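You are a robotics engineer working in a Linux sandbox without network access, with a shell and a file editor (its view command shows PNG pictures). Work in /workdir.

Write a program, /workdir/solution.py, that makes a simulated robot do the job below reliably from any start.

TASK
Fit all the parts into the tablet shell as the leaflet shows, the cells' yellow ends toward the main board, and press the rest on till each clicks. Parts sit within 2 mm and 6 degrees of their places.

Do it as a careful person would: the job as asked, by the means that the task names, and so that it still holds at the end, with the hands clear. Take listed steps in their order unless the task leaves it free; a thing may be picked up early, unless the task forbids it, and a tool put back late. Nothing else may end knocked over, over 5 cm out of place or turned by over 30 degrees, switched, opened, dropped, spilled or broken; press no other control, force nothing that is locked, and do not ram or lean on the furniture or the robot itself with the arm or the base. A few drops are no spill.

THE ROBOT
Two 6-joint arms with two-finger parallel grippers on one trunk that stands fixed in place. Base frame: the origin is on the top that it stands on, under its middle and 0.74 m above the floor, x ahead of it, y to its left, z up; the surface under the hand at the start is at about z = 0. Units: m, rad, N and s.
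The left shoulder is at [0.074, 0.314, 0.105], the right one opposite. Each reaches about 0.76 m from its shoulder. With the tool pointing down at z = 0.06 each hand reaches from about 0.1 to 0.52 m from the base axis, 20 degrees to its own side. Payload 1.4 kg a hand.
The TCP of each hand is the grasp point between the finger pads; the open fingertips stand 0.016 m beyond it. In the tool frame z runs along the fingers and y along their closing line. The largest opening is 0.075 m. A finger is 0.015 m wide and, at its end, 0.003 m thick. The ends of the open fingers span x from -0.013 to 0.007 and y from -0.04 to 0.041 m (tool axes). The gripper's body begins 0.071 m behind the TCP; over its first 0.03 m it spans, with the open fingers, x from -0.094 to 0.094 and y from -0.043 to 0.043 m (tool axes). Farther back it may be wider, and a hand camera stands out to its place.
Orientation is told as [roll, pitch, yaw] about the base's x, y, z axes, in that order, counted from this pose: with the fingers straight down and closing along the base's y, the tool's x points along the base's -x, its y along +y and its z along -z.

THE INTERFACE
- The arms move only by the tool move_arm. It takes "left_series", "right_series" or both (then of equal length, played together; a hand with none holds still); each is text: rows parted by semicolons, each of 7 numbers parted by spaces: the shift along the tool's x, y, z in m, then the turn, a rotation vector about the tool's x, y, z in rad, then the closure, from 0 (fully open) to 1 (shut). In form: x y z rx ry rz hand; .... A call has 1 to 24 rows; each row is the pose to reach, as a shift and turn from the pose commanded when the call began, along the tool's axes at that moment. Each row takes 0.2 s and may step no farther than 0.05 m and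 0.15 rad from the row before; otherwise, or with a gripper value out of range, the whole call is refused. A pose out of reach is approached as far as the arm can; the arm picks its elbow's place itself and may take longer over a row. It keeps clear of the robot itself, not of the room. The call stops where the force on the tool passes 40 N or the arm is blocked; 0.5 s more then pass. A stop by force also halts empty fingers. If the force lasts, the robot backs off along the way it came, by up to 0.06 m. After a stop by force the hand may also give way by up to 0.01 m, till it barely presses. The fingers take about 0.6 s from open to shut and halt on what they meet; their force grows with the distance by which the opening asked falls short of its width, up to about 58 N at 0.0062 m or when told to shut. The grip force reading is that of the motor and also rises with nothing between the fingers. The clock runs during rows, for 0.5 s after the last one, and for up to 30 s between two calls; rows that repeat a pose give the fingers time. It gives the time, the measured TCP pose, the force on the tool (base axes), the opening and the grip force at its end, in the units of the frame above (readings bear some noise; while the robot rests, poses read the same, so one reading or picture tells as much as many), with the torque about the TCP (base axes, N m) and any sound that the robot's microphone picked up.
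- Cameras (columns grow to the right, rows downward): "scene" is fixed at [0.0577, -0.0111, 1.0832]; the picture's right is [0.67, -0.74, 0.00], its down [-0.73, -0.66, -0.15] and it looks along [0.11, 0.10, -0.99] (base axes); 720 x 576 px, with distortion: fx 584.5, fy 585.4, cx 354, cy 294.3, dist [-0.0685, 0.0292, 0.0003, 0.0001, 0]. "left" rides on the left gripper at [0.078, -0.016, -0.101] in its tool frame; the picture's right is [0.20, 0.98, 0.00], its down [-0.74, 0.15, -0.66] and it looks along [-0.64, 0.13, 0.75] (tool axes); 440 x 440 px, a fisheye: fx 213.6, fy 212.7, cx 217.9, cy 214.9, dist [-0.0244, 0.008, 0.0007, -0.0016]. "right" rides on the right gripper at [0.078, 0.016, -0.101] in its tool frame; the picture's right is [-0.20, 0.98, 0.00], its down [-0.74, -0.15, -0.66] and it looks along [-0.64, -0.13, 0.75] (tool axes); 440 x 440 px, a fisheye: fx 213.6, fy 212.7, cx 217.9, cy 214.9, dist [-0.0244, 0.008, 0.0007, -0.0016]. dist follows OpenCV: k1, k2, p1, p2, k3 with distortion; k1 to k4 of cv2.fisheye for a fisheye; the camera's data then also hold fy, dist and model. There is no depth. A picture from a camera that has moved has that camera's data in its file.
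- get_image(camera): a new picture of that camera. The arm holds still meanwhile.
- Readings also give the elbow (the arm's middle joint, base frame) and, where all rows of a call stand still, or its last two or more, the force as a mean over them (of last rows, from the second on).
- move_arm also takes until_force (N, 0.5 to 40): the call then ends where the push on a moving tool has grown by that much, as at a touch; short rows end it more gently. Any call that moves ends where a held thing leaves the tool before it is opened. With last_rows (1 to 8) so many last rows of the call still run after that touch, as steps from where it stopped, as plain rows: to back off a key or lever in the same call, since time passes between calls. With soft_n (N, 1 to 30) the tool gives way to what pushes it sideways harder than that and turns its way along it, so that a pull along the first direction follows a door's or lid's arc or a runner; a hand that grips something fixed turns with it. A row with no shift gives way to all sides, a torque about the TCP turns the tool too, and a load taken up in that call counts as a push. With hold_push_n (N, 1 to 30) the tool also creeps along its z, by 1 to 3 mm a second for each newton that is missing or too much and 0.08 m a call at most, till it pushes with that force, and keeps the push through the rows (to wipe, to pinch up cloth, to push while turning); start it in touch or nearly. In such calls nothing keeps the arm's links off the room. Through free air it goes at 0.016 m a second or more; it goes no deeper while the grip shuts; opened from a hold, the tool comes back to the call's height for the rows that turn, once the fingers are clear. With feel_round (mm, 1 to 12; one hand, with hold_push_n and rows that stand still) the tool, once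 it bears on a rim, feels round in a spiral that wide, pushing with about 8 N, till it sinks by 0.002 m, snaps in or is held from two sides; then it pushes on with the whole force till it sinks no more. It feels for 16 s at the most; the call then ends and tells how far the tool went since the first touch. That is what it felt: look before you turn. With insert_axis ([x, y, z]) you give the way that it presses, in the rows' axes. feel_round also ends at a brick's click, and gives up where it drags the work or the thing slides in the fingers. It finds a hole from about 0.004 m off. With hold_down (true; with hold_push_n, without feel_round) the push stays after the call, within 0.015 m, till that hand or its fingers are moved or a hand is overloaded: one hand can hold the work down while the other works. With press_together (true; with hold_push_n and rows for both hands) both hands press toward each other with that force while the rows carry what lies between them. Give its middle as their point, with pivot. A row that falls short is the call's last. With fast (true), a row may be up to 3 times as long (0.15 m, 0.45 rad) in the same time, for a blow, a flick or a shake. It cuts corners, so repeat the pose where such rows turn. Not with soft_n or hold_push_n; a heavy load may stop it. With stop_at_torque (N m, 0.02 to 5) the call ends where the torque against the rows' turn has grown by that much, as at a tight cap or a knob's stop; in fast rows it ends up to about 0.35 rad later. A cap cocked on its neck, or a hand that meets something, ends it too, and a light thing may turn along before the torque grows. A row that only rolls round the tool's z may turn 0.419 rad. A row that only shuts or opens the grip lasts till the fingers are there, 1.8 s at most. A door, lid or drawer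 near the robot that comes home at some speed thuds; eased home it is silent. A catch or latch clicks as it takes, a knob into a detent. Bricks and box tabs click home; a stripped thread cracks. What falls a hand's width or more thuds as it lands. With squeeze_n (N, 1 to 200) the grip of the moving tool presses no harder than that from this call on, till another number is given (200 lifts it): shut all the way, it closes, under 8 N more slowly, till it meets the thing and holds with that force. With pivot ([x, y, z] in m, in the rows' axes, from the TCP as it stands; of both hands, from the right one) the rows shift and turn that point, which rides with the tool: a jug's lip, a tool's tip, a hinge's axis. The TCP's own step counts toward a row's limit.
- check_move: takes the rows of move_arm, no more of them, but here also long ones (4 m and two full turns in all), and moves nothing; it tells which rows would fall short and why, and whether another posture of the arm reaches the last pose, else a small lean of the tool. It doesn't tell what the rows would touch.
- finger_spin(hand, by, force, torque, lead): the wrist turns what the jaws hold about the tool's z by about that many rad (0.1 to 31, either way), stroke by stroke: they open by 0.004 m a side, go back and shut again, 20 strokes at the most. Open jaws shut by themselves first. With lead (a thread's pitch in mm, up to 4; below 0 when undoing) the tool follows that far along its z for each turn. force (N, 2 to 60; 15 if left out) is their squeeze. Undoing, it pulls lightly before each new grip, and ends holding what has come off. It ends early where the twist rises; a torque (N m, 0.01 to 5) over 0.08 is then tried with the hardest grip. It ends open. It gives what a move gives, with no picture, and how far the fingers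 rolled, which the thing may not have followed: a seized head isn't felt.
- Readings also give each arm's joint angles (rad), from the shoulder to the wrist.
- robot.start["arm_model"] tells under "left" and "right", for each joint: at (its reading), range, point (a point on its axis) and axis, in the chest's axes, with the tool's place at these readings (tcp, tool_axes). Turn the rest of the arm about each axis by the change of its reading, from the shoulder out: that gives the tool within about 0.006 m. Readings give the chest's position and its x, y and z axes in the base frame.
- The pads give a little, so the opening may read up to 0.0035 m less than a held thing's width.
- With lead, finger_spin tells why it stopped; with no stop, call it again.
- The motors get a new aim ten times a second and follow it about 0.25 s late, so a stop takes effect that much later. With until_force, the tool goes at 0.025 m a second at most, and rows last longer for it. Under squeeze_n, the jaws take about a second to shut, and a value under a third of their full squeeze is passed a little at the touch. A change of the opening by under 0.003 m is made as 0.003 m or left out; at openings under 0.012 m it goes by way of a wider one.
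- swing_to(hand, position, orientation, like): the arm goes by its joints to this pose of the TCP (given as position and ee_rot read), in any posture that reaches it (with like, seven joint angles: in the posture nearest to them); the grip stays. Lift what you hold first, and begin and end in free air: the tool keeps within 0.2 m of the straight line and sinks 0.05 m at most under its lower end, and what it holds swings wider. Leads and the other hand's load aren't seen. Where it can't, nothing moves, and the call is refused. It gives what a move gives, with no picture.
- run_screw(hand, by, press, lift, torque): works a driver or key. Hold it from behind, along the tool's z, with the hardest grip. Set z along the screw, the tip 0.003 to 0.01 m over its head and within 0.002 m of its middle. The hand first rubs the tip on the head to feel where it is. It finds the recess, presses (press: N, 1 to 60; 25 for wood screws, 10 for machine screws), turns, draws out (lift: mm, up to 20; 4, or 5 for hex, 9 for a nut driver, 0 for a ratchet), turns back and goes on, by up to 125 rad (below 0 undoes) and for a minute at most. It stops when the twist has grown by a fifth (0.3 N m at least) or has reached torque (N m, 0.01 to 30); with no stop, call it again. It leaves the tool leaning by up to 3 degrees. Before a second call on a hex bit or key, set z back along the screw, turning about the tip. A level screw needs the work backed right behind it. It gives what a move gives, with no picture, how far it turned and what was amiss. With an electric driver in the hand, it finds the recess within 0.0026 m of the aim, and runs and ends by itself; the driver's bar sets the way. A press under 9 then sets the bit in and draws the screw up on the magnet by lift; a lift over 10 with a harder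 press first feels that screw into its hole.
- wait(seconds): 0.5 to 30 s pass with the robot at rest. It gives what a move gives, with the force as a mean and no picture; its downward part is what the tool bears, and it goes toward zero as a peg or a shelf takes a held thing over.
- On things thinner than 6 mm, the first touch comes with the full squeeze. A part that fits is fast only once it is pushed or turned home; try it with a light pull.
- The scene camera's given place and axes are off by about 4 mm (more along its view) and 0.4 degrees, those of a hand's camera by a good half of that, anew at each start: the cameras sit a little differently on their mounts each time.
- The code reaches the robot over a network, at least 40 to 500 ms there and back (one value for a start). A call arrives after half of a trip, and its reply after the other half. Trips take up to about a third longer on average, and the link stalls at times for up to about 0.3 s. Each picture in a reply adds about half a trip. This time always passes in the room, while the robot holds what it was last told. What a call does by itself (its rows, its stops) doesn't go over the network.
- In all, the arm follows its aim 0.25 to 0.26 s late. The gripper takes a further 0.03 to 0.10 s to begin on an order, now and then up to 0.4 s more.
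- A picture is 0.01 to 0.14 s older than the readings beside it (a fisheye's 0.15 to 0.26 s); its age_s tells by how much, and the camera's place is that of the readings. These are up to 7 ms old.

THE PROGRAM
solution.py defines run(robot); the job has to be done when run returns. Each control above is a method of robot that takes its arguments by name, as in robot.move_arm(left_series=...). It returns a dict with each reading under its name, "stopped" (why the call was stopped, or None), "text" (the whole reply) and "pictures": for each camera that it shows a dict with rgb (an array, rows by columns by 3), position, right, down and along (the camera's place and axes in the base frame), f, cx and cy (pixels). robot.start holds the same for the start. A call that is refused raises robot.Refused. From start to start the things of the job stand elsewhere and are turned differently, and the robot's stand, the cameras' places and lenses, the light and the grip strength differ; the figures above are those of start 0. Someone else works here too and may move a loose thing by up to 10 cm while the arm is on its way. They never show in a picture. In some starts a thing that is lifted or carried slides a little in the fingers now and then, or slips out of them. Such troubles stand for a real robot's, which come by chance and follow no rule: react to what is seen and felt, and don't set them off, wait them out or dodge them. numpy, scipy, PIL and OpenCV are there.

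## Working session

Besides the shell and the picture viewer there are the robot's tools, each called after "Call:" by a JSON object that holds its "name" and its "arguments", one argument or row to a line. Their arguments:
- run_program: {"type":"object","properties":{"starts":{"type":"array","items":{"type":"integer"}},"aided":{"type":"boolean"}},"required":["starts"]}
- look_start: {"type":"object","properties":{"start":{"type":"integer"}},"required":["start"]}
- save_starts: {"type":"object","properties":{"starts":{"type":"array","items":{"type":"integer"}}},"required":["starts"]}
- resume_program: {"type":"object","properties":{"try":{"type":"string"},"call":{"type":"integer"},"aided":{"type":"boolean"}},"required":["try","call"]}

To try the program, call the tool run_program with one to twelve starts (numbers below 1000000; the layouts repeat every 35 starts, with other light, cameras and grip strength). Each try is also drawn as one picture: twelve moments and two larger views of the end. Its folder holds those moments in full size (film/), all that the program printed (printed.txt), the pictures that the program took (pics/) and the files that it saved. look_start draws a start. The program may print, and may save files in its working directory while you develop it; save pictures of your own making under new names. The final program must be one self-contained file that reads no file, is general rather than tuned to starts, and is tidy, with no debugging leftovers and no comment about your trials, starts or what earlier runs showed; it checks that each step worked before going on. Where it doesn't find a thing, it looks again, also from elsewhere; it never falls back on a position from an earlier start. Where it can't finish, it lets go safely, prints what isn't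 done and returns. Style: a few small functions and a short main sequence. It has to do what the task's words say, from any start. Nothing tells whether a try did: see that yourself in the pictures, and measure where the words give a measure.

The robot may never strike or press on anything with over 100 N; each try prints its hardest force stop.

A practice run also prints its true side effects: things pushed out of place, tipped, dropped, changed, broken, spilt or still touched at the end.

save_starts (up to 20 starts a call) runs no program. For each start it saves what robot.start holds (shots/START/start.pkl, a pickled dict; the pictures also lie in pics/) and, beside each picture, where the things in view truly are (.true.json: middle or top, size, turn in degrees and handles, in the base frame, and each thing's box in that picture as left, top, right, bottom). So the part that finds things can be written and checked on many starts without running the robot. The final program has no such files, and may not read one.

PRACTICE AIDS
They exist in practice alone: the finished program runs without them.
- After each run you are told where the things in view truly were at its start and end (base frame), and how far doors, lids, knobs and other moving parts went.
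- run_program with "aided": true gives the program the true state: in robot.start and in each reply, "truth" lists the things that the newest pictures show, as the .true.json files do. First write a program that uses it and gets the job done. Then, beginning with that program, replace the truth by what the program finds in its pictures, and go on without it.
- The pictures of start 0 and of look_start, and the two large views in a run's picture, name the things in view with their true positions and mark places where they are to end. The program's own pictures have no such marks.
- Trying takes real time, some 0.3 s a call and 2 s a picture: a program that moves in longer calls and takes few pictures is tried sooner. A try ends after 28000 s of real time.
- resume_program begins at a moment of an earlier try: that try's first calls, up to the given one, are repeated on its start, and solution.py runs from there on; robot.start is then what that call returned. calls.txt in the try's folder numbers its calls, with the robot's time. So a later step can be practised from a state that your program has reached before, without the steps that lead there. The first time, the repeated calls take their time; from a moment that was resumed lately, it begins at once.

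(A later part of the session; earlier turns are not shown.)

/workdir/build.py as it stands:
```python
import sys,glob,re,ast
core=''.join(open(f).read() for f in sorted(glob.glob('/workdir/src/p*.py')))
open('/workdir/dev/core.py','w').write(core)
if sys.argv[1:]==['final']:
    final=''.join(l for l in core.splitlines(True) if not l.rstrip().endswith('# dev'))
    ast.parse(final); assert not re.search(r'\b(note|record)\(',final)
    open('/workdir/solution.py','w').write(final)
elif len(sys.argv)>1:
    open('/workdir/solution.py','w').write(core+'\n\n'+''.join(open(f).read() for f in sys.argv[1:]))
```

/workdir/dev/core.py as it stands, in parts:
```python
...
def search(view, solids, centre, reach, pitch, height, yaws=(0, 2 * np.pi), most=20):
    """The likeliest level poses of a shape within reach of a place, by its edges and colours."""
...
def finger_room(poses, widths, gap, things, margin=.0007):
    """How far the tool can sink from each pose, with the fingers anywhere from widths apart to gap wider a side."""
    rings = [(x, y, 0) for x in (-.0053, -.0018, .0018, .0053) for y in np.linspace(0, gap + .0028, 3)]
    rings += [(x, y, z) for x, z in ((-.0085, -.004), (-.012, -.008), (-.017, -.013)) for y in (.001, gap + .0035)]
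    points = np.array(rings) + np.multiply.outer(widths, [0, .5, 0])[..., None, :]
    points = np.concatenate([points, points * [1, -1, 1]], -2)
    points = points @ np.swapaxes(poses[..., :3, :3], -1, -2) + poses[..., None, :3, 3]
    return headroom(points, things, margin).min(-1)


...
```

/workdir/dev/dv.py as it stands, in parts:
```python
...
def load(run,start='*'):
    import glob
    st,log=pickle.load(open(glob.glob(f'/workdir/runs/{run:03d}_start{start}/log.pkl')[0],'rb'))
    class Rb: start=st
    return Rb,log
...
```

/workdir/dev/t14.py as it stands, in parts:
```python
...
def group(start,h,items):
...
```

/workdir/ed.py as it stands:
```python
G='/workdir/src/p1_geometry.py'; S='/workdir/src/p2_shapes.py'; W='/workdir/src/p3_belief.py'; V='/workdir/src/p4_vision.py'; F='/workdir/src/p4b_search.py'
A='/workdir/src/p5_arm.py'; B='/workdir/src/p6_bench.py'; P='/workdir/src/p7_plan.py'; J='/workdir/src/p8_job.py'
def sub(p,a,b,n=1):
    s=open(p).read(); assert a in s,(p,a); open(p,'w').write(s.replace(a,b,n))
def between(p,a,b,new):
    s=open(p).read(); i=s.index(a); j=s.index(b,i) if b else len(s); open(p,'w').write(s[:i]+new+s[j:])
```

Call:
{"name": "run_program", "arguments": {
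  "starts": [310,312,315,317,318,319],
  "aided": true
}}

```text
start 310: the program ran to its end; ended at 1143 s after 900 calls; force stops 0; side effects: none; picture: runs/038_start310/film.png
truly, at the start (base frame, m): battery cell middle [0.142, 0.164, 0.002], turned 6.0 degrees; battery cell middle [0.144, 0.402, 0.006], turned -171.0 degrees; main board middle [0.145, -0.061, 0.005], turned -168.0 degrees; short ribbon middle [0.201, -0.169, 0.013], turned -94.0 degrees; short ribbon middle [0.198, -0.213, 0.013], turned -94.0 degrees; speaker box middle [0.253, 0.438, 0.015], turned -73.0 degrees; speaker box middle [0.266, 0.396, 0.015], turned -73.0 degrees; speaker box middle [0.279, 0.354, 0.015], turned -73.0 degrees; speaker box middle [0.292, 0.312, 0.015], turned -73.0 degrees; large camera middle [0.206, 0.355, 0.015], turned -73.0 degrees; small camera middle [0.22, 0.307, 0.015], turned -73.0 degrees; vibration motor middle [0.191, 0.403, 0.014], turned -73.0 degrees; charging board middle [0.206, -0.103, 0.014], turned 86.0 degrees; long ribbon middle [0.332, -0.227, 0.013], turned -94.0 degrees; long shield can middle [0.27, -0.161, 0.013], turned -94.0 degrees; short shield can middle [0.274, -0.101, 0.013], turned -94.0 degrees
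truly, at the end (base frame, m): battery cell middle [0.301, 0.05, 0.02], turned -90.0 degrees; battery cell middle [0.301, 0.13, 0.02], turned -90.0 degrees; main board middle [0.363, 0.09, 0.021], turned -90.0 degrees; short ribbon middle [0.34, 0.13, 0.024], turned -87.0 degrees; short ribbon middle [0.34, 0.05, 0.024], turned -90.0 degrees; speaker box middle [0.363, -0.009, 0.021], turned -90.0 degrees; speaker box middle [0.267, -0.009, 0.021], turned -90.0 degrees; speaker box middle [0.363, 0.189, 0.021], turned -90.0 degrees; speaker box middle [0.267, 0.189, 0.021], turned -90.0 degrees; large camera middle [0.365, 0.16, 0.021], turned -90.0 degrees; small camera middle [0.365, 0.02, 0.02], turned -90.0 degrees; vibration motor middle [0.315, 0.189, 0.02], turned -90.0 degrees; charging board middle [0.248, 0.09, 0.02], turned -90.0 degrees; long ribbon middle [0.302, 0.09, 0.024], turned -90.0 degrees; copper heat spreader middle [0.369, 0.093, 0.024], turned -90.0 degrees

start 312: the program ran to its end; ended at 769 s after 749 calls; force stops 0; side effects: none; picture: runs/038_start312/film.png
truly, at the start (base frame, m): battery cell middle [0.473, -0.105, 0.002], turned 154.0 degrees; battery cell middle [0.126, -0.026, 0.005], turned 161.0 degrees; short ribbon middle [0.269, -0.676, 0.013], turned -93.0 degrees; short ribbon middle [0.267, -0.72, 0.013], turned -93.0 degrees; speaker box middle [0.246, -0.056, 0.015], turned -100.0 degrees; speaker box middle [0.238, -0.099, 0.015], turned -100.0 degrees; speaker box middle [0.231, -0.143, 0.015], turned -100.0 degrees; speaker box middle [0.224, -0.186, 0.015], turned -100.0 degrees; large camera middle [0.166, -0.109, 0.015], turned -100.0 degrees; small camera middle [0.157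, -0.158, 0.015], turned -100.0 degrees; vibration motor middle [0.174, -0.06, 0.014], turned -100.0 degrees; charging board middle [0.273, -0.61, 0.014], turned 87.0 degrees; long ribbon middle [0.402, -0.731, 0.013], turned -93.0 degrees; long shield can middle [0.338, -0.667, 0.013], turned -93.0 degrees; short shield can middle [0.341, -0.607, 0.013], turned -93.0 degrees; copper heat spreader middle [0.389, -0.639, 0.013], turned -93.0 degrees
truly, at the end (base frame, m): battery cell middle [0.301, -0.45, 0.02], turned -90.0 degrees; battery cell middle [0.301, -0.37, 0.02], turned -90.0 degrees; main board middle [0.363, -0.41, 0.021], turned -90.0 degrees; short ribbon middle [0.34, -0.45, 0.024], turned -90.0 degrees; short ribbon middle [0.34, -0.37, 0.024], turned -88.0 degrees; speaker box middle [0.267, -0.509, 0.021], turned -90.0 degrees; speaker box middle [0.267, -0.311, 0.021], turned -91.0 degrees; speaker box middle [0.363, -0.509, 0.021], turned -90.0 degrees; speaker box middle [0.363, -0.311, 0.021], turned -90.0 degrees; large camera middle [0.365, -0.34, 0.021], turned -90.0 degrees; small camera middle [0.365, -0.48, 0.02], turned -90.0 degrees; vibration motor middle [0.315, -0.311, 0.02], turned -90.0 degrees; charging board middle [0.248, -0.41, 0.02], turned -89.0 degrees; long ribbon middle [0.302, -0.41, 0.024], turned -90.0 degrees; copper heat spreader middle [0.369, -0.407, 0.024], turned -90.0 degrees

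start 315: the program ran to its end; ended at 640 s after 451 calls; force stops 0; side effects: none; picture: runs/038_start315/film.png
truly, at the start (base frame, m): battery cell middle [0.433, 0.047, 0.002], turned 119.0 degrees; battery cell middle [0.334, 0.469, 0.009], turned -56.0 degrees; main board middle [0.17, -0.243, 0.006], turned 61.0 degrees; short ribbon middle [0.231, -0.194, 0.013], turned -108.0 degrees; short ribbon middle [0.217, -0.236, 0.013], turned -108.0 degrees; speaker box middle [0.255, 0.44, 0.015], turned -96.0 degrees; speaker box middle [0.251, 0.396, 0.015], turned -96.0 degrees; speaker box middle [0.246, 0.352, 0.015], turned -96.0 degrees; speaker box middle [0.242, 0.308, 0.015], turned -96.0 degrees; large camera middle [0.179, 0.381, 0.015], turned -96.0 degrees; small camera middle [0.174, 0.331, 0.015], turned -96.0 degrees; vibration motor middle [0.184, 0.431, 0.014], turned -96.0 degrees; charging board middle [0.251, -0.131, 0.014], turned 72.0 degrees; long ribbon middle [0.345, -0.281, 0.013], turned -108.0 degrees; long shield can middle [0.3, -0.203, 0.013], turned -108.0 degrees; short shield can middle [0.318, -0.146, 0.013], turned -108.0 degrees
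truly, at the end (base frame, m): battery cell middle [0.301, 0.05, 0.02], turned -90.0 degrees; battery cell middle [0.301, 0.13, 0.02], turned -90.0 degrees; main board middle [0.363, 0.09, 0.021], turned -90.0 degrees; short ribbon middle [0.232, -0.194, 0.013], turned -108.0 degrees; short ribbon middle [0.217, -0.237, 0.013], turned -104.0 degrees; speaker box middle [0.255, 0.44, 0.015], turned -96.0 degrees; speaker box middle [0.251, 0.396, 0.015], turned -96.0 degrees; speaker box middle [0.246, 0.352, 0.015], turned -96.0 degrees; speaker box middle [0.242, 0.308, 0.015], turned -96.0 degrees; large camera middle [0.365, 0.16, 0.021], turned -90.0 degrees; small camera middle [0.199, 0.211, 0.006], turned -84.0 degrees; vibration motor middle [0.315, 0.189, 0.02], turned -90.0 degrees; charging board middle [0.248, 0.09, 0.02], turned -90.0 degrees; long ribbon middle [0.345, -0.281, 0.013], turned -108.0 degrees; long shield can middle [0.3, -0.203, 0.013], turned -108.0 degrees; short shield can middle [0.319, -0.146, 0.013], turned -108.0 degrees
Stopped, as the small camera is not found. Not fitted: speaker, speaker, speaker, speaker, small camera, spreader, long can, short can, short ribbon, short ribbon, long ribbon

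start 317: the program ran to its end; ended at 932 s after 735 calls; force stops 1, the hardest at 40 N; side effects: none; picture: runs/038_start317/film.png
truly, at the start (base frame, m): battery cell middle [0.534, 0.239, 0.002], turned -27.0 degrees; battery cell middle [0.167, -0.095, 0.002], turned 63.0 degrees; main board middle [0.166, -0.223, 0.002], turned -139.0 degrees; short ribbon middle [0.221, -0.433, 0.013], turned -87.0 degrees; short ribbon middle [0.223, -0.477, 0.013], turned -87.0 degrees; speaker box middle [0.256, 0.247, 0.015], turned -101.0 degrees; speaker box middle [0.248, 0.204, 0.015], turned -101.0 degrees; speaker box middle [0.239, 0.161, 0.015], turned -101.0 degrees; speaker box middle [0.231, 0.118, 0.015], turned -101.0 degrees; large camera middle [0.175, 0.196, 0.015], turned -101.0 degrees; small camera middle [0.165, 0.147, 0.015], turned -101.0 degrees; charging board middle [0.218, -0.367, 0.014], turned 93.0 degrees; long ribbon middle [0.358, -0.475, 0.013], turned -87.0 degrees; long shield can middle [0.288, -0.417, 0.013], turned -87.0 degrees; short shield can middle [0.285, -0.357, 0.013], turned -87.0 degrees; copper heat spreader middle [0.337, -0.385, 0.013], turned -87.0 degrees
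truly, at the end (base frame, m): battery cell middle [0.301, -0.15, 0.02], turned -90.0 degrees; battery cell middle [0.301, -0.07, 0.02], turned -90.0 degrees; main board middle [0.363, -0.11, 0.021], turned -90.0 degrees; short ribbon middle [0.341, -0.15, 0.024], turned -94.0 degrees; short ribbon middle [0.34, -0.07, 0.024], turned -89.0 degrees; speaker box middle [0.363, -0.209, 0.021], turned -90.0 degrees; speaker box middle [0.267, -0.209, 0.021], turned -89.0 degrees; speaker box middle [0.363, -0.011, 0.021], turned -90.0 degrees; speaker box middle [0.267, -0.011, 0.021], turned -90.0 degrees; large camera middle [0.365, -0.04, 0.021], turned -90.0 degrees; small camera middle [0.365, -0.18, 0.02], turned -90.0 degrees; charging board middle [0.248, -0.11, 0.02], turned -90.0 degrees; long ribbon middle [0.302, -0.11, 0.024], turned -90.0 degrees; copper heat spreader middle [0.369, -0.107, 0.024], turned -90.0 degrees

start 318: the program ran to its end; ended at 1257 s after 890 calls; force stops 0; side effects: none; picture: runs/038_start318/film.png
truly, at the start (base frame, m): battery cell middle [0.507, 0.432, 0.002], turned 119.0 degrees; battery cell middle [0.098, 0.112, 0.002], turned 153.0 degrees; main board middle [0.431, 0.08, 0.005], turned -51.0 degrees; short ribbon middle [0.212, -0.185, 0.013], turned -94.0 degrees; short ribbon middle [0.209, -0.229, 0.013], turned -94.0 degrees; speaker box middle [0.282, 0.421, 0.015], turned -95.0 degrees; speaker box middle [0.278, 0.377, 0.015], turned -95.0 degrees; speaker box middle [0.275, 0.333, 0.015], turned -95.0 degrees; speaker box middle [0.271, 0.289, 0.015], turned -95.0 degrees; large camera middle [0.207, 0.361, 0.015], turned -95.0 degrees; small camera middle [0.203,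 0.311, 0.015], turned -95.0 degrees; vibration motor middle [0.211, 0.411, 0.014], turned -95.0 degrees; charging board middle [0.216, -0.12, 0.014], turned 86.0 degrees; long ribbon middle [0.343, -0.242, 0.013], turned -94.0 degrees; long shield can middle [0.28, -0.177, 0.013], turned -94.0 degrees; short shield can middle [0.284, -0.117, 0.013], turned -94.0 degrees
truly, at the end (base frame, m): battery cell middle [0.301, 0.13, 0.02], turned -90.0 degrees; battery cell middle [0.301, 0.05, 0.02], turned -90.0 degrees; main board middle [0.363, 0.09, 0.021], turned -90.0 degrees; short ribbon middle [0.34, 0.13, 0.024], turned -89.0 degrees; short ribbon middle [0.341, 0.05, 0.024], turned -89.0 degrees; speaker box middle [0.363, -0.009, 0.021], turned -90.0 degrees; speaker box middle [0.267, -0.009, 0.021], turned -89.0 degrees; speaker box middle [0.363, 0.189, 0.021], turned -90.0 degrees; speaker box middle [0.267, 0.189, 0.021], turned -90.0 degrees; large camera middle [0.365, 0.16, 0.021], turned -90.0 degrees; small camera middle [0.365, 0.02, 0.02], turned -88.0 degrees; vibration motor middle [0.315, 0.189, 0.02], turned -89.0 degrees; charging board middle [0.248, 0.09, 0.02], turned -90.0 degrees; long ribbon middle [0.302, 0.09, 0.024], turned -90.0 degrees; long shield can middle [0.369, 0.114, 0.023], turned -90.0 degrees; short shield can middle [0.369, 0.068, 0.023], turned -90.0 degrees

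start 319: the program ran to its end; ended at 1064 s after 800 calls; force stops 0; side effects: none; picture: runs/038_start319/film.png
truly, at the start (base frame, m): battery cell middle [0.423, 0.354, 0.01], turned -35.0 degrees; battery cell middle [0.065, 0.138, 0.002], turned -68.0 degrees; main board middle [0.15, -0.373, 0.002], turned -76.0 degrees; short ribbon middle [0.224, -0.283, 0.013], turned -97.0 degrees; short ribbon middle [0.219, -0.327, 0.013], turned -97.0 degrees; speaker box middle [0.327, 0.317, 0.015], turned -84.0 degrees; speaker box middle [0.331, 0.273, 0.015], turned -84.0 degrees; speaker box middle [0.335, 0.229, 0.015], turned -84.0 degrees; speaker box middle [0.34, 0.185, 0.015], turned -84.0 degrees; large camera middle [0.263, 0.244, 0.015], turned -84.0 degrees; small camera middle [0.268, 0.194, 0.015], turned -84.0 degrees; vibration motor middle [0.258, 0.294, 0.014], turned -84.0 degrees; charging board middle [0.232, -0.218, 0.014], turned 83.0 degrees; long ribbon middle [0.352, -0.348, 0.013], turned -97.0 degrees; long shield can middle [0.293, -0.279, 0.013], turned -97.0 degrees; short shield can middle [0.301, -0.219, 0.013], turned -97.0 degrees
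truly, at the end (base frame, m): battery cell middle [0.301, 0.03, 0.02], turned -90.0 degrees; battery cell middle [0.301, -0.05, 0.02], turned -90.0 degrees; main board middle [0.363, -0.01, 0.021], turned -90.0 degrees; short ribbon middle [0.34, 0.03, 0.024], turned -92.0 degrees; short ribbon middle [0.341, -0.05, 0.024], turned -90.0 degrees; speaker box middle [0.267, -0.109, 0.021], turned -89.0 degrees; speaker box middle [0.363, -0.109, 0.021], turned -90.0 degrees; speaker box middle [0.363, 0.089, 0.021], turned -90.0 degrees; speaker box middle [0.267, 0.089, 0.021], turned -90.0 degrees; large camera middle [0.365, 0.06, 0.021], turned -90.0 degrees; small camera middle [0.365, -0.08, 0.02], turned -90.0 degrees; vibration motor middle [0.315, 0.089, 0.02], turned -89.0 degrees; charging board middle [0.248, -0.01, 0.02], turned -90.0 degrees; long ribbon middle [0.302, -0.01, 0.024], turned -90.0 degrees; long shield can middle [0.369, 0.014, 0.023], turned -90.0 degrees; short shield can middle [0.369, -0.032, 0.023], turned -90.0 degrees
```

```bash
cd /workdir && python3 ls.py 038 | cut -c1-220; awk '/PART small camera 0/{f=1} f' runs/038_start315/log.txt | grep -v "^            \." | cut -c1-170 | head -60
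```

```text
310 | 236:smca L2 cdssssspppp+ | 750:sp L5 cds | 794:sp L4 cd | 820:sp L4 cd | 856:sp L7 cdP+ END900
312 | 128:ce R5 c !left LOST | 149:ce R5~ cd | 328:sp R1 cdspP+ | 590:lori R8 cdP+ | 711:sp R3 cdP+ END749
315 | 7:mabo R6 !chk R7 !chk R7 c | 30:mabo R7 c | 46:mabo R7 f | 162:ce L2 L2 c f movedd+ | 195:ce L2 L2 ctd+ | 312:smca chk*6 L9 c~~~~d !chk !chk END451
317 | 354:sp L4 cd | 419:sp L5 cd | 443:sp R2 cds !forcespP+ | 700:sp R2 cdP+ END735
318 | 7:mabo L3 L3 ctdppppspppppP+ | 314:smca L5 !chk L5 !chk L6 c~~~d | 605:shca L3 cd b | 632:shca fpP+ | 847:sp R6 cdP+ END890
319 | 153:ce R2 !reach | 164:ce chk*6 R3 cd+ | 275:smca L4 cdpppppP+ | 418:sp L2 cdspP+ | 469:sp L5 cdppppspP+ | 756:sp R3 cdpP+ END800
 312  432 PART small camera 0
 312  432   plan 7.5 left lean 0.10 (1, 0, np.False_) False [70. 50. 18.]
 313  432    ! check_move ["left hand would fall short: row 4, 5, 6, 7, 8, 9 (row 4: the arm would meet the robot's body; short by 0.046 m and 0.0 rad; no clear posture r
 313  432   plan 8.0 left lean 0.00 (1, 0, np.False_) False [70. 50. 18.]
 314  432    ! check_move ["left hand would fall short: row 4, 5, 6, 7, 8, 9, 10 (row 4: the arm would meet the robot's body; short by 0.022 m and 0.017 rad; no clear pos
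 314  432   plan 8.3 left lean 0.39 (1, 0, np.True_) False [-120.   -104.78    0.  ]
 315  432    ! check_move ["left hand would fall short: row 7 (row 7: the arm would meet the robot's body; short by 0.003 m and 0.0 rad; another posture of the arm reache
 315  432   plan 8.9 left lean 0.30 (1, 0, np.True_) False [-120.   -104.78    0.  ]
 316  432    ! check_move ["left hand would fall short: row 4, 5, 6, 7, 8 (row 4: the arm would meet the robot's body; short by 0.015 m and 0.0 rad; another posture of th
 316  432   plan 9.2 left lean -0.10 (1, 0, np.False_) False [70. 50. 18.]
 317  432    ! check_move ["left hand would fall short: row 4, 5, 6, 7, 8, 9, 10 (row 4: the arm would meet the robot's body; short by 0.043 m and 0.035 rad; no clear pos
 317  432   plan 9.6 left lean 0.20 (1, 0, np.True_) False [-120.   -104.78    0.  ]
 318  432    ! check_move ["left hand would fall short: row 4, 5, 6, 7, 8, 9 (row 4: the arm would meet the robot's body; short by 0.033 m and 0.0 rad; no clear posture r
 318  432   plan 9.8 left lean 0.48 (1, 0, np.True_) False [-120.   -104.78    0.  ]
 325  448    miss [ 0.5   1.61  0.01 -0.64  2.27 -0.03] 0.84
 327  450    miss [ 0.13  0.11  0.25  3.22 -1.72 -9.49] 0.92
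 329  452    miss [ 1.45 -0.35 -0.62  1.92  2.12  0.96] 0.93
 330  454    closed 0.0101 [ 0.53 -1.34  0.46 -7.18 -2.96 -4.17] plan z 3.2 [1.4 0.4 1.4]
 331  454    clasp [-0.03  1.31 -0.26  9.25  0.1  -0.07]
 334  459    in hand [-0.03  1.33 -0.1   9.97  1.75 -0.2 ] release 0.0033 0.78
 336  460    miss [  1.05  -4.8    4.58 -18.31  -1.71  -4.54] 0.00
 337  462    late [ 0.   -0.01  0.    0.04 -0.01 -0.  ]
 341  466    in hand [-0.02  1.33  0.03 12.74  4.53 -0.27] release 0.0033 0.81
 343  468    miss [  0.25  -3.78   5.33 -21.8    1.69   2.83] 0.00
 344  470    late [ 0.   -0.01 -0.01  0.04 -0.01  0.  ]
 348  473    in hand [-0.02  1.33  0.15 14.62  6.29 -0.26] release 0.0033 0.85
 349  475    late [-0.   -0.01 -0.    0.04 -0.01  0.  ]
 352  479    late [-0.   -0.02 -0.01  0.05 -0.01 -0.  ]
 354  481    drop [  0.42 -13.72  13.24 -65.     4.06   5.99]
 439  613    ! check_move ["left hand would fall short: row 3, 4, 5, 6, 7 (row 3: the arm would meet the robot's body; short by 0.021 m and 0.105 rad; another posture of 
 440  613    ! check_move ["left hand would fall short: row 3, 5, 6, 7 (row 3: the arm would meet the robot's body; short by 0.014 m and 0.087 rad; another posture of the
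 451  639 END cpu 107.185677861
```

```bash
cd /workdir && cat dev/t93.py | head -30; python3 dev/t93.py 038 315 331 356 | cut -c1-230
```

```text
# t93.py RUN START from to : arm state per call
import sys,pickle,numpy as np
run,start,a,b=sys.argv[1:5]
calls,fits=pickle.load(open('/workdir/runs/%03d_start%s/log.pkl'%(int(run),start),'rb'))
for i in range(int(a)-1,min(int(b),len(calls))):
    n,k,r=calls[i]
    if isinstance(r,str): print(i+1,n,'REFUSED',r[:150]); continue
    side='left' if 'left_series' in k or k.get('camera')=='left' or k.get('hand')=='left' else 'right'
    if n=='get_image':
        if len(sys.argv)>5: print(i+1,'img',k['camera'])
        continue
    if n=='check_move': print(i+1,'chk',r['text'][:120].replace('right hand would fall short','')); continue
    q=r[side+'_joint angles']
    print(i+1,n[:4],side[0],str(k.get(side+'_series','')).count(';')+1,(np.array(r[side+'_position'])*1e3).round(1).tolist(),[round(q[j],2) for j in (0,1,3,4,5,6)],r[side+'_grip_width'],r[side+'_contact_force'],{a:b for a,b in k.items() if a in('hold_push_n','squeeze_n')} or '',(r['stopped'] or '')[:70])
332 move l 4 [177.5, 328.4, 61.6] [-0.09, 0.08, 2.19, 1.34, 1.64, -0.14] 0.0101 [-0.8, 0.2, -0.5]  
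333 move l 6 [212.0, 204.4, 47.5] [0.32, 0.28, 2.02, 1.3, 1.39, 0.31] 0.0101 [0.7, -0.2, 0.3]  
335 move l 2 [210.1, 205.1, 28.8] [0.31, 0.33, 2.05, 1.24, 1.38, 0.3] 0.0101 [-1.2, 0.2, 3.4]  
337 move l 2 [208.6, 205.9, 28.5] [0.31, 0.34, 2.05, 1.24, 1.38, 0.3] 0.0101 [-0.6, -0.2, 3.0]  
338 move l 3 [208.6, 205.9, 28.5] [0.31, 0.34, 2.05, 1.24, 1.38, 0.3] 0.0101 [-1.2, -0.9, 3.3]  
339 swin l 1 [208.1, 205.7, 29.5] [0.31, 0.34, 2.05, 1.25, 1.38, 0.3] 0.0101 [1.2, 0.4, 0.4]  
340 move l 1 [214.2, 206.3, 46.1] [0.3, 0.29, 2.01, 1.3, 1.39, 0.3] 0.0101 [0.1, -0.2, -0.7]  
342 move l 2 [211.1, 205.8, 29.2] [0.3, 0.34, 2.05, 1.24, 1.38, 0.3] 0.0101 [-0.6, 0.2, 3.6]  
344 move l 2 [210.5, 206.5, 28.9] [0.3, 0.34, 2.05, 1.25, 1.38, 0.29] 0.0101 [-0.7, -0.4, 4.1]  
345 move l 3 [210.4, 206.5, 28.9] [0.3, 0.34, 2.05, 1.25, 1.38, 0.29] 0.0101 [-0.5, -0.3, 4.2]  
346 swin l 1 [209.9, 206.0, 29.7] [0.3, 0.34, 2.05, 1.25, 1.38, 0.29] 0.0101 [0.3, 0.3, -0.4]  
347 move l 1 [214.2, 206.8, 45.6] [0.3, 0.3, 2.01, 1.3, 1.38, 0.29] 0.0101 [0.1, -0.5, -1.2]  
349 move l 2 [207.8, 206.7, 28.3] [0.3, 0.34, 2.06, 1.24, 1.38, 0.29] 0.0101 [-0.8, 0.1, 4.3]  
350 move l 3 [207.7, 206.9, 28.3] [0.3, 0.34, 2.06, 1.24, 1.38, 0.29] 0.0101 [0.3, 0.3, 3.8]  
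351 swin l 1 [207.4, 206.8, 29.1] [0.3, 0.34, 2.06, 1.25, 1.38, 0.29] 0.0101 [1.8, 0.0, -0.1]  
352 move l 4 [201.7, 207.1, 27.3] [0.3, 0.35, 2.07, 1.25, 1.37, 0.29] 0.0101 [0.4, 1.0, 6.8]  
353 move l 3 [201.7, 207.1, 27.3] [0.3, 0.35, 2.07, 1.25, 1.37, 0.29] 0.0101 [-0.2, 1.1, 6.6]  
354 swin l 1 [201.6, 207.1, 28.2] [0.3, 0.35, 2.07, 1.25, 1.37, 0.29] 0.0101 [0.8, 1.2, 1.4]  
355 move l 2 [201.7, 207.3, 28.1] [0.3, 0.35, 2.07, 1.25, 1.37, 0.29] 0.023 [1.0, -0.8, 0.7] {'squeeze_n': 18} 
356 move l 2 [202.2, 207.4, 50.2] [0.3, 0.3, 2.03, 1.34, 1.37, 0.29] 0.023 [1.8, -0.9, -0.4]  
```

View /workdir/runs/038_start315/film.png

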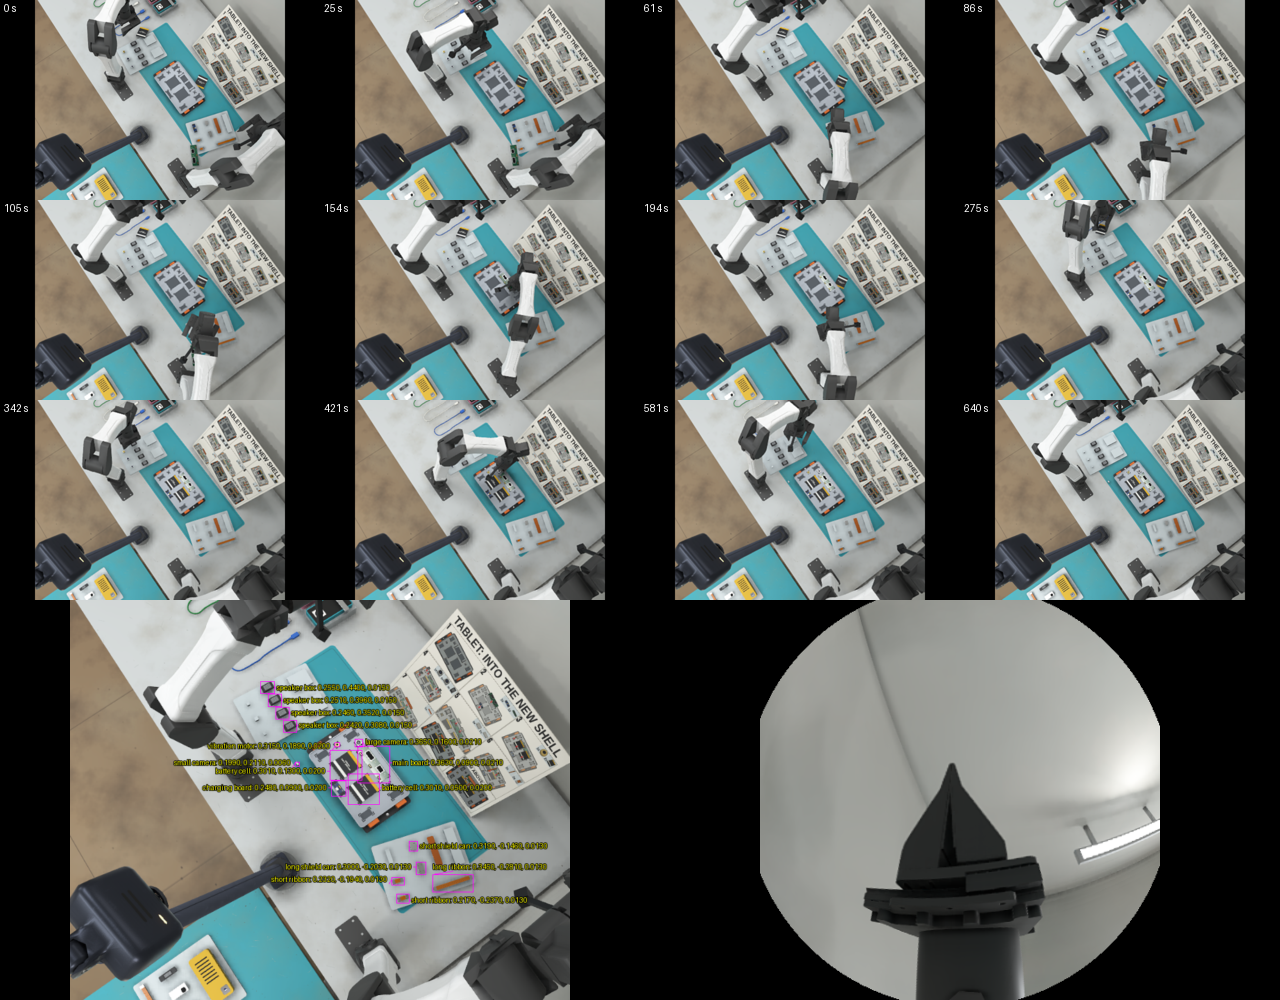

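```bash
cd /workdir && awk '$1>=750 && $1<=900' runs/038_start310/log.txt | grep -v "^            \." | grep -v " miss " | cut -c1-150 | head -50; echo; awk '$1>=236 && $1<=345' runs/038_start310/log.txt | grep -v "^            \." | grep -v " miss " | cut -c1-150 | head -40
```

```text
 750  966    DONE short ribbon [0.04 0.27 0.09 0.23 0.05 6.69]
 750  966 PART spreader 0
 750  966   plan 5.1 left lean -0.30 (1, 0, np.False_) False [-3.  54.  23.9]
 764  985    closed 0.0171 [-1.82 -1.46  1.38 -4.89  5.67  0.14] plan z -2.7 [-1.4  0.3 -0.3]
 765  985    clasp [ 1.97  0.05 -1.32  4.64 -7.1   0.91]
 768  990    in hand [ 1.97  0.1  -1.12  4.37 -5.7   3.88] release 0.0033 0.78
 776  998    drop [ 0.21  0.39  2.79 -0.57  2.54  0.64]
 779 1002    lies [ -1.13   1.     0.21  -2.05 -11.67  -2.06]
 780 1002    centre [-1.13  1.    0.  ] left (1, 0, np.False_) False
 790 1014    squeezed 20.2 -0.488998844314692 [ 0.87 -0.11  0.34 -2.07  9.16 -7.2 ]
 794 1018    centred [-2.14  0.58  1.01 11.31 -2.3   2.18]
 794 1018 PART spreader 1
 794 1018   plan 4.3 left lean 0.10 (2, 0, np.False_) True [-3.  54.  23.9]
 806 1033    closed 0.0171 [-2.86 -1.13 -1.94  1.08  9.51  1.42] plan z -0.1 [-0.1 -1.3  4. ]
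 807 1033    clasp [ 2.5  -0.02  1.62 -5.59 -6.06 -2.11]
 811 1038    in hand [  2.36   0.01   0.74 -14.49  57.72   1.05] release 0.0033 0.80
 817 1044    drop [-0.52 -0.16  2.52 -4.46  4.93 -1.54]
 820 1047    lies [-2.27  0.32  0.82  1.73  0.73 -7.36]
 820 1047 PART spreader 2
 820 1047   plan 4.0 left lean -0.20 (0, 0, np.False_) True [-3.  54.  23.9]
 832 1062    closed 0.0171 [ 1.16 -0.14 -1.51 13.26 -9.05  1.54] plan z 0.3 [-0.1 -0.8  2.6]
 833 1062    clasp [ -0.35  -0.01   1.36 -11.71 -20.34  -0.21]
 837 1067    in hand [ -0.34  -0.04   1.32 -16.79 -25.62  -4.37] release 0.004106472899402872 0.57
 851 1081    shifted [ 3.58 -0.15  0.49 -4.91 77.15 19.95]
 853 1083    drop [-0.35  0.16  3.97 -1.77  2.39  1.06]
 856 1086    lies [-1.8   0.48  0.6   5.66 -9.67 -7.58]
 856 1086 PART spreader 3
 856 1086   plan 7.3 left lean 0.00 (4, 0, np.False_) False [-3.  54.  23.9]
 868 1101    closed 0.0174 [-2.09 -0.13 -2.13 -3.92  4.97 -0.32] plan z -0.4 [ 0.5 -0.5  0.9]
 869 1101    clasp [ 1.57  0.03  2.57 -2.05 -1.54 -3.99]
 872 1104    in hand [ 1.52  0.1   2.5  -9.29  5.43 -3.87] release 0.0033 0.74
 884 1117    drop [-0.27 -0.05  2.68 -1.36 -0.8   2.21]
 887 1120    lies [-0.05  0.03  0.95  2.47  7.63  3.43]
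 891 1124    laid [-0.08 -0.09  0.9   2.75  1.88  5.13]
 895 1130    press (0, 0) 13 [-0.2 -1.3 11.2] ['snap']
 898 1133    DONE spreader [ 0.01 -0.17 -0.02  0.01  0.04  3.7 ]
 900 1142 END cpu 126.692189122

 236  340    DONE large camera [ 0.05 -0.02 -0.01 -0.03 -0.02  1.02]
 236  340 PART small camera 0
 236  340   plan 2.7 left lean 0.00 (0, 0, np.False_) False [70. 50. 18.]
 246  354    closed 0.0101 [ -1.43  -0.11  -1.08 -11.04   7.67   7.39] plan z 0.7 [0.8 0.  1.4]
 247  354    clasp [ 1.82 -0.01  0.89  7.28 -6.07  0.13]
 250  360    in hand [  1.72   0.01   0.24   3.75 -35.56  -0.29] release 0.0033 0.36
 258  367    drop [ 0.37  0.56  4.36  2.22 -1.27  0.52]
 261  371    lies [-0.87  2.07  0.49 -3.58 -5.51  0.62]
 262  371    centre [-0.87  2.07  0.  ] left (0, 0, np.False_) False
 278  389    squeezed 13.2 -0.516596317928053 [-0.5   1.4   0.42 -6.9  -1.62  1.71]
 282  393    centred [-0.79  1.84  0.24 -4.77 -8.74 -1.34]
 283  393    centre [-0.79  1.84  0.  ] left (0, 0, np.False_) False
 297  409    squeezed 11.5 -0.22821771912401312 [  0.3    2.49   0.44 -10.18   1.44   0.75]
 301  413    centred [ -0.53   1.68   0.74  -0.93 -11.75 -12.59]
 302  413    centre [-0.53  1.68  0.  ] left (0, 0, np.False_) False
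 314  427    squeezed 13.700000000000001 -0.8205218948881821 [ 0.3  -1.62 -1.03  4.66  1.89  1.06]
 318  430    centred [  1.87  -1.16   1.24  45.27 -23.23 -26.53]
 319  430    centre [ 1.87 -1.16  0.  ] left (1, 0, np.False_) False
 335  452    squeezed 13.700000000000001 0.5678727559154106 [-0.37 -0.73 -2.36  1.99 -2.15  2.41]
 339  455    centred [   0.83   -2.92    0.96 -214.63 -116.26  -56.7 ]
 340  455    centre [ 0.83 -2.92  0.  ] left (0, 0, np.False_) False
```

```bash
cd /workdir && cat dev/t91.py; python3 dev/t91.py 038 310 772 890 "copper heat spreader" -3 54 | cut -c1-140 | head -40; awk '$1>=340 && $1<=420' runs/038_start310/log.txt | grep -v "^            \." | grep -v " miss " | cut -c1-150 | head -20;  python3 dev/t91.py 038 310 250 400 "small camera" 70 50 | cut -c1-140 | head -50
```

```text
# t91.py RUN START from to "truth name" [x y]: true pose (mm) whenever it changes (only within 30 mm of x y if given)
import sys,pickle,numpy as np,glob
run,start,a,b,name=sys.argv[1:6]; near=np.array([float(v) for v in sys.argv[6:8]])
calls,fits=pickle.load(open('/workdir/runs/%03d_start%s/log.pkl'%(int(run),start),'rb'))
last=None
for i in range(int(a)-1,min(int(b),len(calls))):
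    n,k,r=calls[i]
    if isinstance(r,str) or 'truth' not in r: continue
    s=[(*np.round(np.array(t['centre'])*1e3).astype(int).tolist(),t['yaw'],t['tilt']) for t in r['truth'] if name in t['name']]
    s=[x for x in s if not len(near) or np.linalg.norm(np.array(x[:2])-near)<30]
    if s!=last: print(i+1,n[:4],r.get('right_grip_width'),s)
    last=s
772 get_ None []
 340  455    centre [ 0.83 -2.92  0.  ] left (0, 0, np.False_) False
 350  471    squeezed 10.9 0.04364541053741844 [-0.24  0.58 -0.13  1.36 -1.16 -0.91]
 354  475    centred [   0.81   -1.08    0.56 -238.13  -84.65  -25.68]
 358  479    laid [   0.95   -0.98    0.78 -217.64  -93.43  -32.44]
 368  491    press (0, 0) 13 [ 0.8 -0.6  9.2] []
 369  493    press (0, 0) 22 [-1.1  0.3 18.7] []
 370  496    press (0, 0) 30 [-3.3  2.4 26.2] []
 371  498    press (0, 0) 30 [-3.3  3.4 28.4] []
 375  502    DONE small camera [-0.13 -0.01 -0.03 -0.   -0.1  -0.27]
 375  502 PART speaker 0
 375  502   plan 1.8 left lean 0.00 (1, 0, np.False_) False [-99. -48.  18.]
 385  517    closed 0.0193 [ 0.05  0.12 -1.74 -3.91  4.68  2.67] plan z 1.0 [-0.5  0.   0.5]
 386  517    clasp [-0.03  0.09  1.74  5.35 -7.65 -0.43]
 389  521    in hand [-0.05  0.09  1.69  0.89 -7.81 -2.24] release 0.0033 0.87
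 393  525    drop [ 0.21 -0.02  2.66 -1.31 -4.04 -1.86]
 396  528    lies [ 0.07  0.14  0.93 -8.63 -2.89 -0.5 ]
 400  532    laid [ 0.12  0.21  0.93 -7.99 -6.36 -4.34]
 404  538    press (0, 0) 13 [-0.8 -0.4 13.3] []
 405  541    press (0, 0) 22 [-0.5  1.1 21.5] ['snap']
 408  543    DONE speaker [-0.04  0.22  0.05 -0.36 -0.03  0.  ]
250 get_ None []
```

```bash
cd /workdir && python3 dev/t91.py 038 310 772 890 "copper heat spreader" 369 93 | cut -c1-140 | head -40;  python3 dev/t91.py 038 310 250 400 "small camera" 365 20 | cut -c1-140 | head -50; python3 - <<'E'
import pickle
calls,fits=pickle.load(open('/workdir/runs/038_start310/log.pkl','rb'))
for i in range(250,380):
    n,k,r=calls[i]
    if not isinstance(r,str) and 'heard' in r['text']: print(i+1,[l for l in r['text'].split('\n') if 'heard' in l])
E
```

```text
772 get_ None []
250 get_ None [(367, 22, 56, -90.0, 0)]
251 move 0.075 [(365, 20, 32, -90.0, 1)]
252 get_ None [(365, 20, 31, -90.0, 2)]
253 move 0.075 [(365, 19, 27, -90.0, 2)]
254 get_ None [(365, 20, 27, -90.0, 2)]
255 move 0.075 [(364, 21, 24, -90.0, 2)]
257 move 0.075 [(366, 20, 26, -90.0, 2)]
259 move 0.075 [(368, 22, 22, -89.0, 17)]
270 move 0.075 [(368, 22, 22, -90.0, 17)]
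272 move 0.075 [(368, 22, 22, -91.0, 17)]
278 move 0.075 [(367, 22, 22, -93.0, 18)]
279 move 0.075 [(367, 22, 22, -93.0, 16)]
297 move 0.075 [(368, 21, 22, -89.0, 16)]
298 move 0.075 [(367, 20, 21, -91.0, 15)]
314 move 0.075 [(363, 18, 23, -97.0, 12)]
315 move 0.075 [(363, 18, 22, -97.0, 16)]
335 move 0.075 [(363, 20, 22, -93.0, 14)]
350 move 0.075 [(365, 20, 22, -90.0, 0)]
368 move 0.075 [(365, 20, 21, -90.0, 1)]
370 move 0.075 [(365, 20, 21, -90.0, 0)]
372 move 0.075 [(365, 20, 20, -90.0, 0)]
379 get_ None []
389 get_ None [(365, 20, 20, -90.0, 0)]
372 ['heard: snap']
```

```bash
cd /workdir && python3 - <<'E'
from ed import *
sub(P,"((-.0085, -.004), (-.012, -.008), (-.017, -.013)) for y","((-.0085, -.004), (-.012, -.008), (-.017, -.013), (-.023, -.02), (-.03, -.028)) for y")
E
python3 build.py exp/main.py && cd dev && timeout 560 python3 t26.py "range(35)" 2>&1 | cut -c1-200 | tail -36
```

```text
0 8s mabo:R6h4s>L3h1s chbo:R3s ce:L4s ce:L2 mo:L2 laca:L2 smca:L8/0.4>L2 sp:L2 sp:L2 sp:L2 sp:L2 loca:R6/0.4 shca:R5/0.2 lori:R3/0.1 shri:R2/0.1 shri:R7/0.4 sp:R5/0.3
1 4s mabo:R4h2s chbo:R4 ce:L2 ce:L2 mo:L2 laca:L2 smca:L3/0.2 sp:L2 sp:L2 sp:L2/0.1 sp:L5/0.3 loca:R3 shca:R2 lori:R2 shri:R2 shri:R2 sp:R3
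2 4s mabo:R4h2s/0.1 chbo:R4 ce:L5/0.2 ce:R2 mo:L5/0.1 laca:L2/0.1 smca:R2 sp:L2 sp:L2 sp:R4/0.2 sp:R2 loca:R2 shca:R2 lori:R2 shri:R2 shri:R2 sp:R3
3 4s mabo:L3h6/0.1 chbo:L2s ce:L4 ce:R2 mo:L2 laca:L2 smca:L5/0.1 sp:L2 sp:L2 sp:L2 sp:L2 loca:R6/0.3 shca:L4/0.2 lori:R2/0.1 shri:R2/0.1 shri:R8/0.3 sp:R4/0.2
4 4s mabo:R7h5s/0.1 chbo:R4s/0.1 ce:L2 ce:R2 mo:L2 laca:L2 smca:L3/0.2 sp:L2 sp:L2 sp:L2/0.1 sp:L5/0.3 loca:R3 shca:R2 lori:R2 shri:R2 shri:R2 sp:R3
5 4s mabo:R3h0s chbo:R3s ce:R2 ce:R3/0.1 mo:R2 laca:R2 smca:R2 sp:R2 sp:R2 sp:R2 sp:R2 loca:R4/0.2 shca:R2 lori:R11/0.5 shri:R2/0.1 shri:R5/0.3 sp:R4/0.2
6 5s mabo:R3h0s/0.1 chbo:R3s/0.1 ce:R2 ce:R9/0.3 mo:R3/0.2 laca:R2 smca:R3/0.1 sp:R2 sp:R2 sp:R2 sp:R8/0.4 loca:R2 shca:R2 lori:R5/0.3 shri:R2 shri:R2 sp:R3
7 7s mabo:R2h6 chbo:R7s/0.2>R2s ce:R6/0.1>L2 ce:R3 mo:L2/0.1 laca:L2/0.1 smca:R2 sp:L2 sp:L2 sp:R5/0.4 sp:R3/0.2 loca:R2 shca:R2 lori:R2 shri:R2 shri:R2 sp:R3
8 4s mabo:R4h4s chbo:R4 ce:L5/0.3 ce:R2 mo:R2 laca:R2 smca:R2 sp:L2/0.1 sp:R2 sp:R2 sp:R2 loca:R2 shca:R2 lori:R2 shri:R2 shri:R2 sp:R3
9 5s mabo:R5h2s chbo:R6s/0.3 ce:R3 ce:R3/0.1 mo:L2 laca:L2 smca:R5/0.4 sp:L2 sp:L2 sp:L4/0.3 sp:R6/0.4 loca:R2 shca:R2 lori:R2 shri:R2/0.1 shri:R2 sp:R3
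10 5s mabo:R6h0s>L3h0s chbo:L2s ce:L3 ce:L2 mo:L2 laca:L2 smca:L2 sp:L2 sp:L2 sp:L2 sp:L2 loca:L6/0.3 shca:L3/0.1 lori:R2/0.1 shri:R2/0.1 shri:R6/0.4 sp:L5/0.3
11 5s mabo:R2h6s chbo:R4 ce:L5>R2 ce:R2 mo:R2 laca:R2 smca:R2 sp:L2/0.1 sp:R2 sp:R2 sp:R2 loca:R2 shca:R2 lori:R2 shri:R2 shri:R2 sp:R3
12 3s mabo:L2h6s chbo:L2s ce:L5 ce:L4 mo:L2 laca:L2 smca:L2 sp:L2 sp:L2 sp:L2 sp:L2 loca:R6/0.3 shca:L3/0.1 lori:R2/0.1 shri:R2/0.1 shri:L8/0.5 sp:R4/0.2
13 4s mabo:R2h6 chbo:R2s ce:R2 ce:R2 mo:R2 laca:R2 smca:R2 sp:L2/0.1 sp:R3/0.1 sp:R2 sp:R2 loca:R2 shca:R2 lori:R2 shri:R2 shri:R2 sp:R3
14 4s mabo:R3h0s chbo:R3s/0.1 ce:R2 ce:R2 mo:R2 laca:R2 smca:R2 sp:R2 sp:R2 sp:R2 sp:R3/0.1 loca:R2 shca:R2 lori:R2 shri:R2 shri:R2 sp:R3
15 4s mabo:R2h6s chbo:R4 ce:R2 ce:L5/0.3 mo:R2 laca:R2 smca:R2 sp:L2/0.1 sp:R2/0.1 sp:R2 sp:R2 loca:R2 shca:R2 lori:R2 shri:R2 shri:R2 sp:R3
16 5s mabo:R4h0s/0.2 chbo:R3s/0.1 ce:L5/0.3 ce:L6/0.1>R2 mo:R2 laca:R2 smca:R2 sp:R2 sp:R2 sp:R2 sp:R2 loca:R2 shca:R2 lori:R2 shri:R2 shri:R2 sp:R3
17 5s mabo:R2h6 chbo:R3s/0.2 ce:R2 ce:R3/0.1 mo:R2 laca:R2 smca:R2 sp:R2 sp:R2 sp:R2 sp:R3/0.1 loca:R2 shca:R2 lori:R2/0.1 shri:R2 shri:R2 sp:R3
18 5s mabo:R3h2s chbo:R4 ce:R3/0.1 ce:R4/0.2 mo:R2 laca:R2 smca:R2 sp:R2 sp:R2 sp:R2 sp:R2 loca:R2 shca:R2 lori:R2/0.1 shri:R2 shri:R2 sp:R3
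19 4s mabo:R3h0s/0.1 chbo:R5 ce:R3/0.1 ce:R2s mo:R2 laca:R2 smca:R2 sp:R2 sp:R2 sp:R2 sp:R2 loca:R4/0.2 shca:R2 lori:R9/0.6 shri:R2 shri:R2/0.1 sp:R4/0.1
20 5s mabo:R9h2s/0.4 chbo:R2s ce:R2 ce:R5 mo:R2 laca:R2 smca:R2 sp:R2 sp:R2 sp:R2 sp:R2 loca:R2 shca:R2 lori:R3/0.1 shri:R2 shri:R2 sp:R3
21 4s mabo:R4h6s/0.2 chbo:R4 ce:R3 ce:L4/0.2 mo:L2 laca:L2/0.1 smca:R2/0.1 sp:L2 sp:L2 sp:R5/0.3 sp:R3/0.2 loca:R2 shca:R2 lori:R2 shri:R2 shri:R2 sp:R3
22 4s mabo:L2h6s chbo:L2s ce:L2 ce:L3/0.1 mo:L2 laca:L2 smca:L2 sp:L2 sp:L2 sp:L2 sp:L2/0.1 loca:R6/0.4 shca:R4/0.2 lori:R2/0.1 shri:R2/0.1 shri:R6/0.4 sp:R5/0.3
23 6s mabo:L3h1s chbo:L2s ce:L3/0.1 ce:L6 mo:L2 laca:L2 smca:L2 sp:L2 sp:L2 sp:L2 sp:L2 loca:L5/0.3 shca:L2 lori:R2/0.1 shri:R2/0.1 shri:L7/0.4 sp:L4/0.2
24 4s mabo:L5h4s/0.1 chbo:R2s ce:R2 mo:L2 laca:L2 smca:L2 sp:L2 sp:L2 sp:L2 sp:L2 loca:L5/0.3 shca:L3/0.1 lori:R2/0.1 shri:R2/0.1 shri:L6/0.4 sp:R4/0.2
25 5s mabo:R3h0s chbo:R4 ce:L6/0.1>R2 ce:R4s mo:R2 laca:R2 smca:R2 sp:L2/0.1 sp:R2 sp:R2 sp:R2 loca:R2 shca:R2 lori:R2 shri:R2 shri:R2 sp:R3
26 5s mabo:R3h8 chbo:R3s/0.1 ce:R2 ce:R6/0.1>R2 mo:R2 laca:R2 smca:R3/0.1 sp:R2 sp:R2 sp:R2 sp:R2 loca:R2 shca:R2 lori:R4/0.3 shri:R2 shri:R2 sp:R3
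27 3s mabo:R5h3s chbo:R4 ce:L3/0.1 ce:L3/0.2 mo:L2 laca:L2 smca:R4/0.2 sp:L2 sp:L2 sp:L4/0.3 sp:R5/0.3 loca:R2 shca:R2 lori:R2 shri:R2 shri:R2 sp:R3
28 4s mabo:R3h0s chbo:R4s/0.1 ce:L4/0.2 ce:R3/0.1 mo:L9/0.3 laca:L3/0.1 smca:L4/0.2 sp:L2/0.1 sp:L2 sp:L2/0.1 sp:L5/0.3 loca:R3 shca:R2 lori:R2 shri:R2 shri:R3 sp:R3
29 5s mabo:R3h8 chbo:R7s/0.2>R2s ce:L3/0.1 ce:L4/0.2 mo:L2 laca:L2/0.1 smca:R2 sp:L2 sp:L2 sp:R5/0.3 sp:R3/0.2 loca:R2 shca:R2 lori:R2 shri:R2/0.1 shri:R2 sp:R3
30 4s mabo:L2h6 chbo:L2s ce:R2 ce:L5/0.2 mo:L2 laca:L3/0.1 smca:L3/0.1 sp:L2 sp:L2 sp:L2 sp:L2 loca:L5/0.3 shca:L3/0.1 lori:R2/0.1 shri:R2/0.1 shri:L6/0.4 sp:R5/0.2
31 4s mabo:R3h8 chbo:R4 ce:R3/0.1 ce:R2 mo:L2 laca:L2 smca:R3/0.2 sp:L2 sp:L2 sp:L4/0.3 sp:R5/0.3 loca:R2 shca:R2 lori:R2 shri:R2 shri:R2 sp:R3
32 4s mabo:R3h0s chbo:R5/0.1 ce:R3/0.1 ce:R4/0.2 mo:R2 laca:R2 smca:R2 sp:R2 sp:R2 sp:R2 sp:R2 loca:R3/0.1 shca:R2 lori:R9/0.6 shri:R2 shri:R2/0.1 sp:R3/0.1
33 5s mabo:R8h0s chbo:R4 ce:L5 ce:L2 mo:L2 laca:L2 smca:L3/0.2 sp:L2 sp:L2 sp:L2/0.1 sp:L5/0.3 loca:R3/0.1 shca:R2 lori:R2 shri:R2 shri:R2 sp:R3
34 5s mabo:R7h1s/0.2>L3h0s chbo:L2s ce:L2 ce:L2 mo:L2 laca:L2 smca:L2 sp:L2 sp:L2 sp:L2 sp:L2 loca:L6/0.4 shca:L4/0.2 lori:R3/0.2 shri:R2/0.1 shri:R6/0.4 sp:R5/0.3
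```

```bash
cd /workdir && cat > dev/t105.py <<'E'
# bad releases over runs
import sys,glob,re,numpy as np
tot=0
for f in sorted(sum([glob.glob('/workdir/runs/%03d_start*/log.txt'%int(r)) for r in sys.argv[1:]],[])):
    part=None
    for l in open(f):
        if ' PART ' in l: part=l.split('PART')[1].strip()
        if ' drop ' in l:
            tot+=1
            m=re.search(r'\[(.*)\]',l)
            if not m: print(f[14:26],l[:10],part,'LOST'); continue
            v=np.array(m.group(1).split(),float)
            if np.hypot(*v[:2])>1.5 or v[2]>6.5: print(f[14:26],l[:10],part,v[:3])
print(tot)
E
python3 dev/t105.py 30 32 33 34 38
```

```text
030_start285  762  757  short ribbon 0 [0.31 0.14 7.24]
030_start294   39   56  main board 0 LOST
030_start297  552  575  short ribbon 0 [ 0.32 -0.42  6.64]
030_start298   77  109  charging board 0 [-0.35 -0.25  8.21]
032_start299   82  133  charging board 0 [ 0.14 -0.07 10.82]
032_start300  917  858  short ribbon 0 [-0.3   0.07  8.22]
032_start300 1098 1055  short ribbon 0 [ 0.42  0.07 12.45]
033_start286  468  521  long can 0 [-0.13  0.09  8.68]
033_start305   74  115  charging board 0 [ 0.09 -0.22  7.01]
033_start307   88  134  charging board 0 [ 0.05 -0.44  8.74]
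033_start307  564  738  short can 0 [-0.13  0.09  7.64]
033_start307  678  872  short ribbon 0 [-0.02  0.27  6.68]
034_start311   85  122  charging board 0 [0.01 0.12 8.7 ]
034_start313  104  161  charging board 0 [-0.6   0.09  7.46]
034_start314  499  578  long can 0 [-0.44  0.1   6.58]
034_start314  636  732  short ribbon 0 [-0.5  -0.1   6.55]
034_start314  695  804  short ribbon 0 [-0.01 -0.28  7.32]
038_start312  146  174  cell 0 LOST
038_start312  531  551  long can 0 [0.37 0.08 7.36]
038_start312  654  669  short ribbon 0 [0.16 0.25 7.19]
038_start315  354  481  small camera 0 [  0.42 -13.72  13.24]
038_start317   72  109  charging board 0 [0.34 0.28 9.15]
038_start317  533  690  long can 0 [0.53 0.24 6.63]
038_start317  646  822  short ribbon 0 [0.59 0.24 6.71]
038_start318  362  499  small camera 0 [-1.12 -1.06  7.5 ]
492
```

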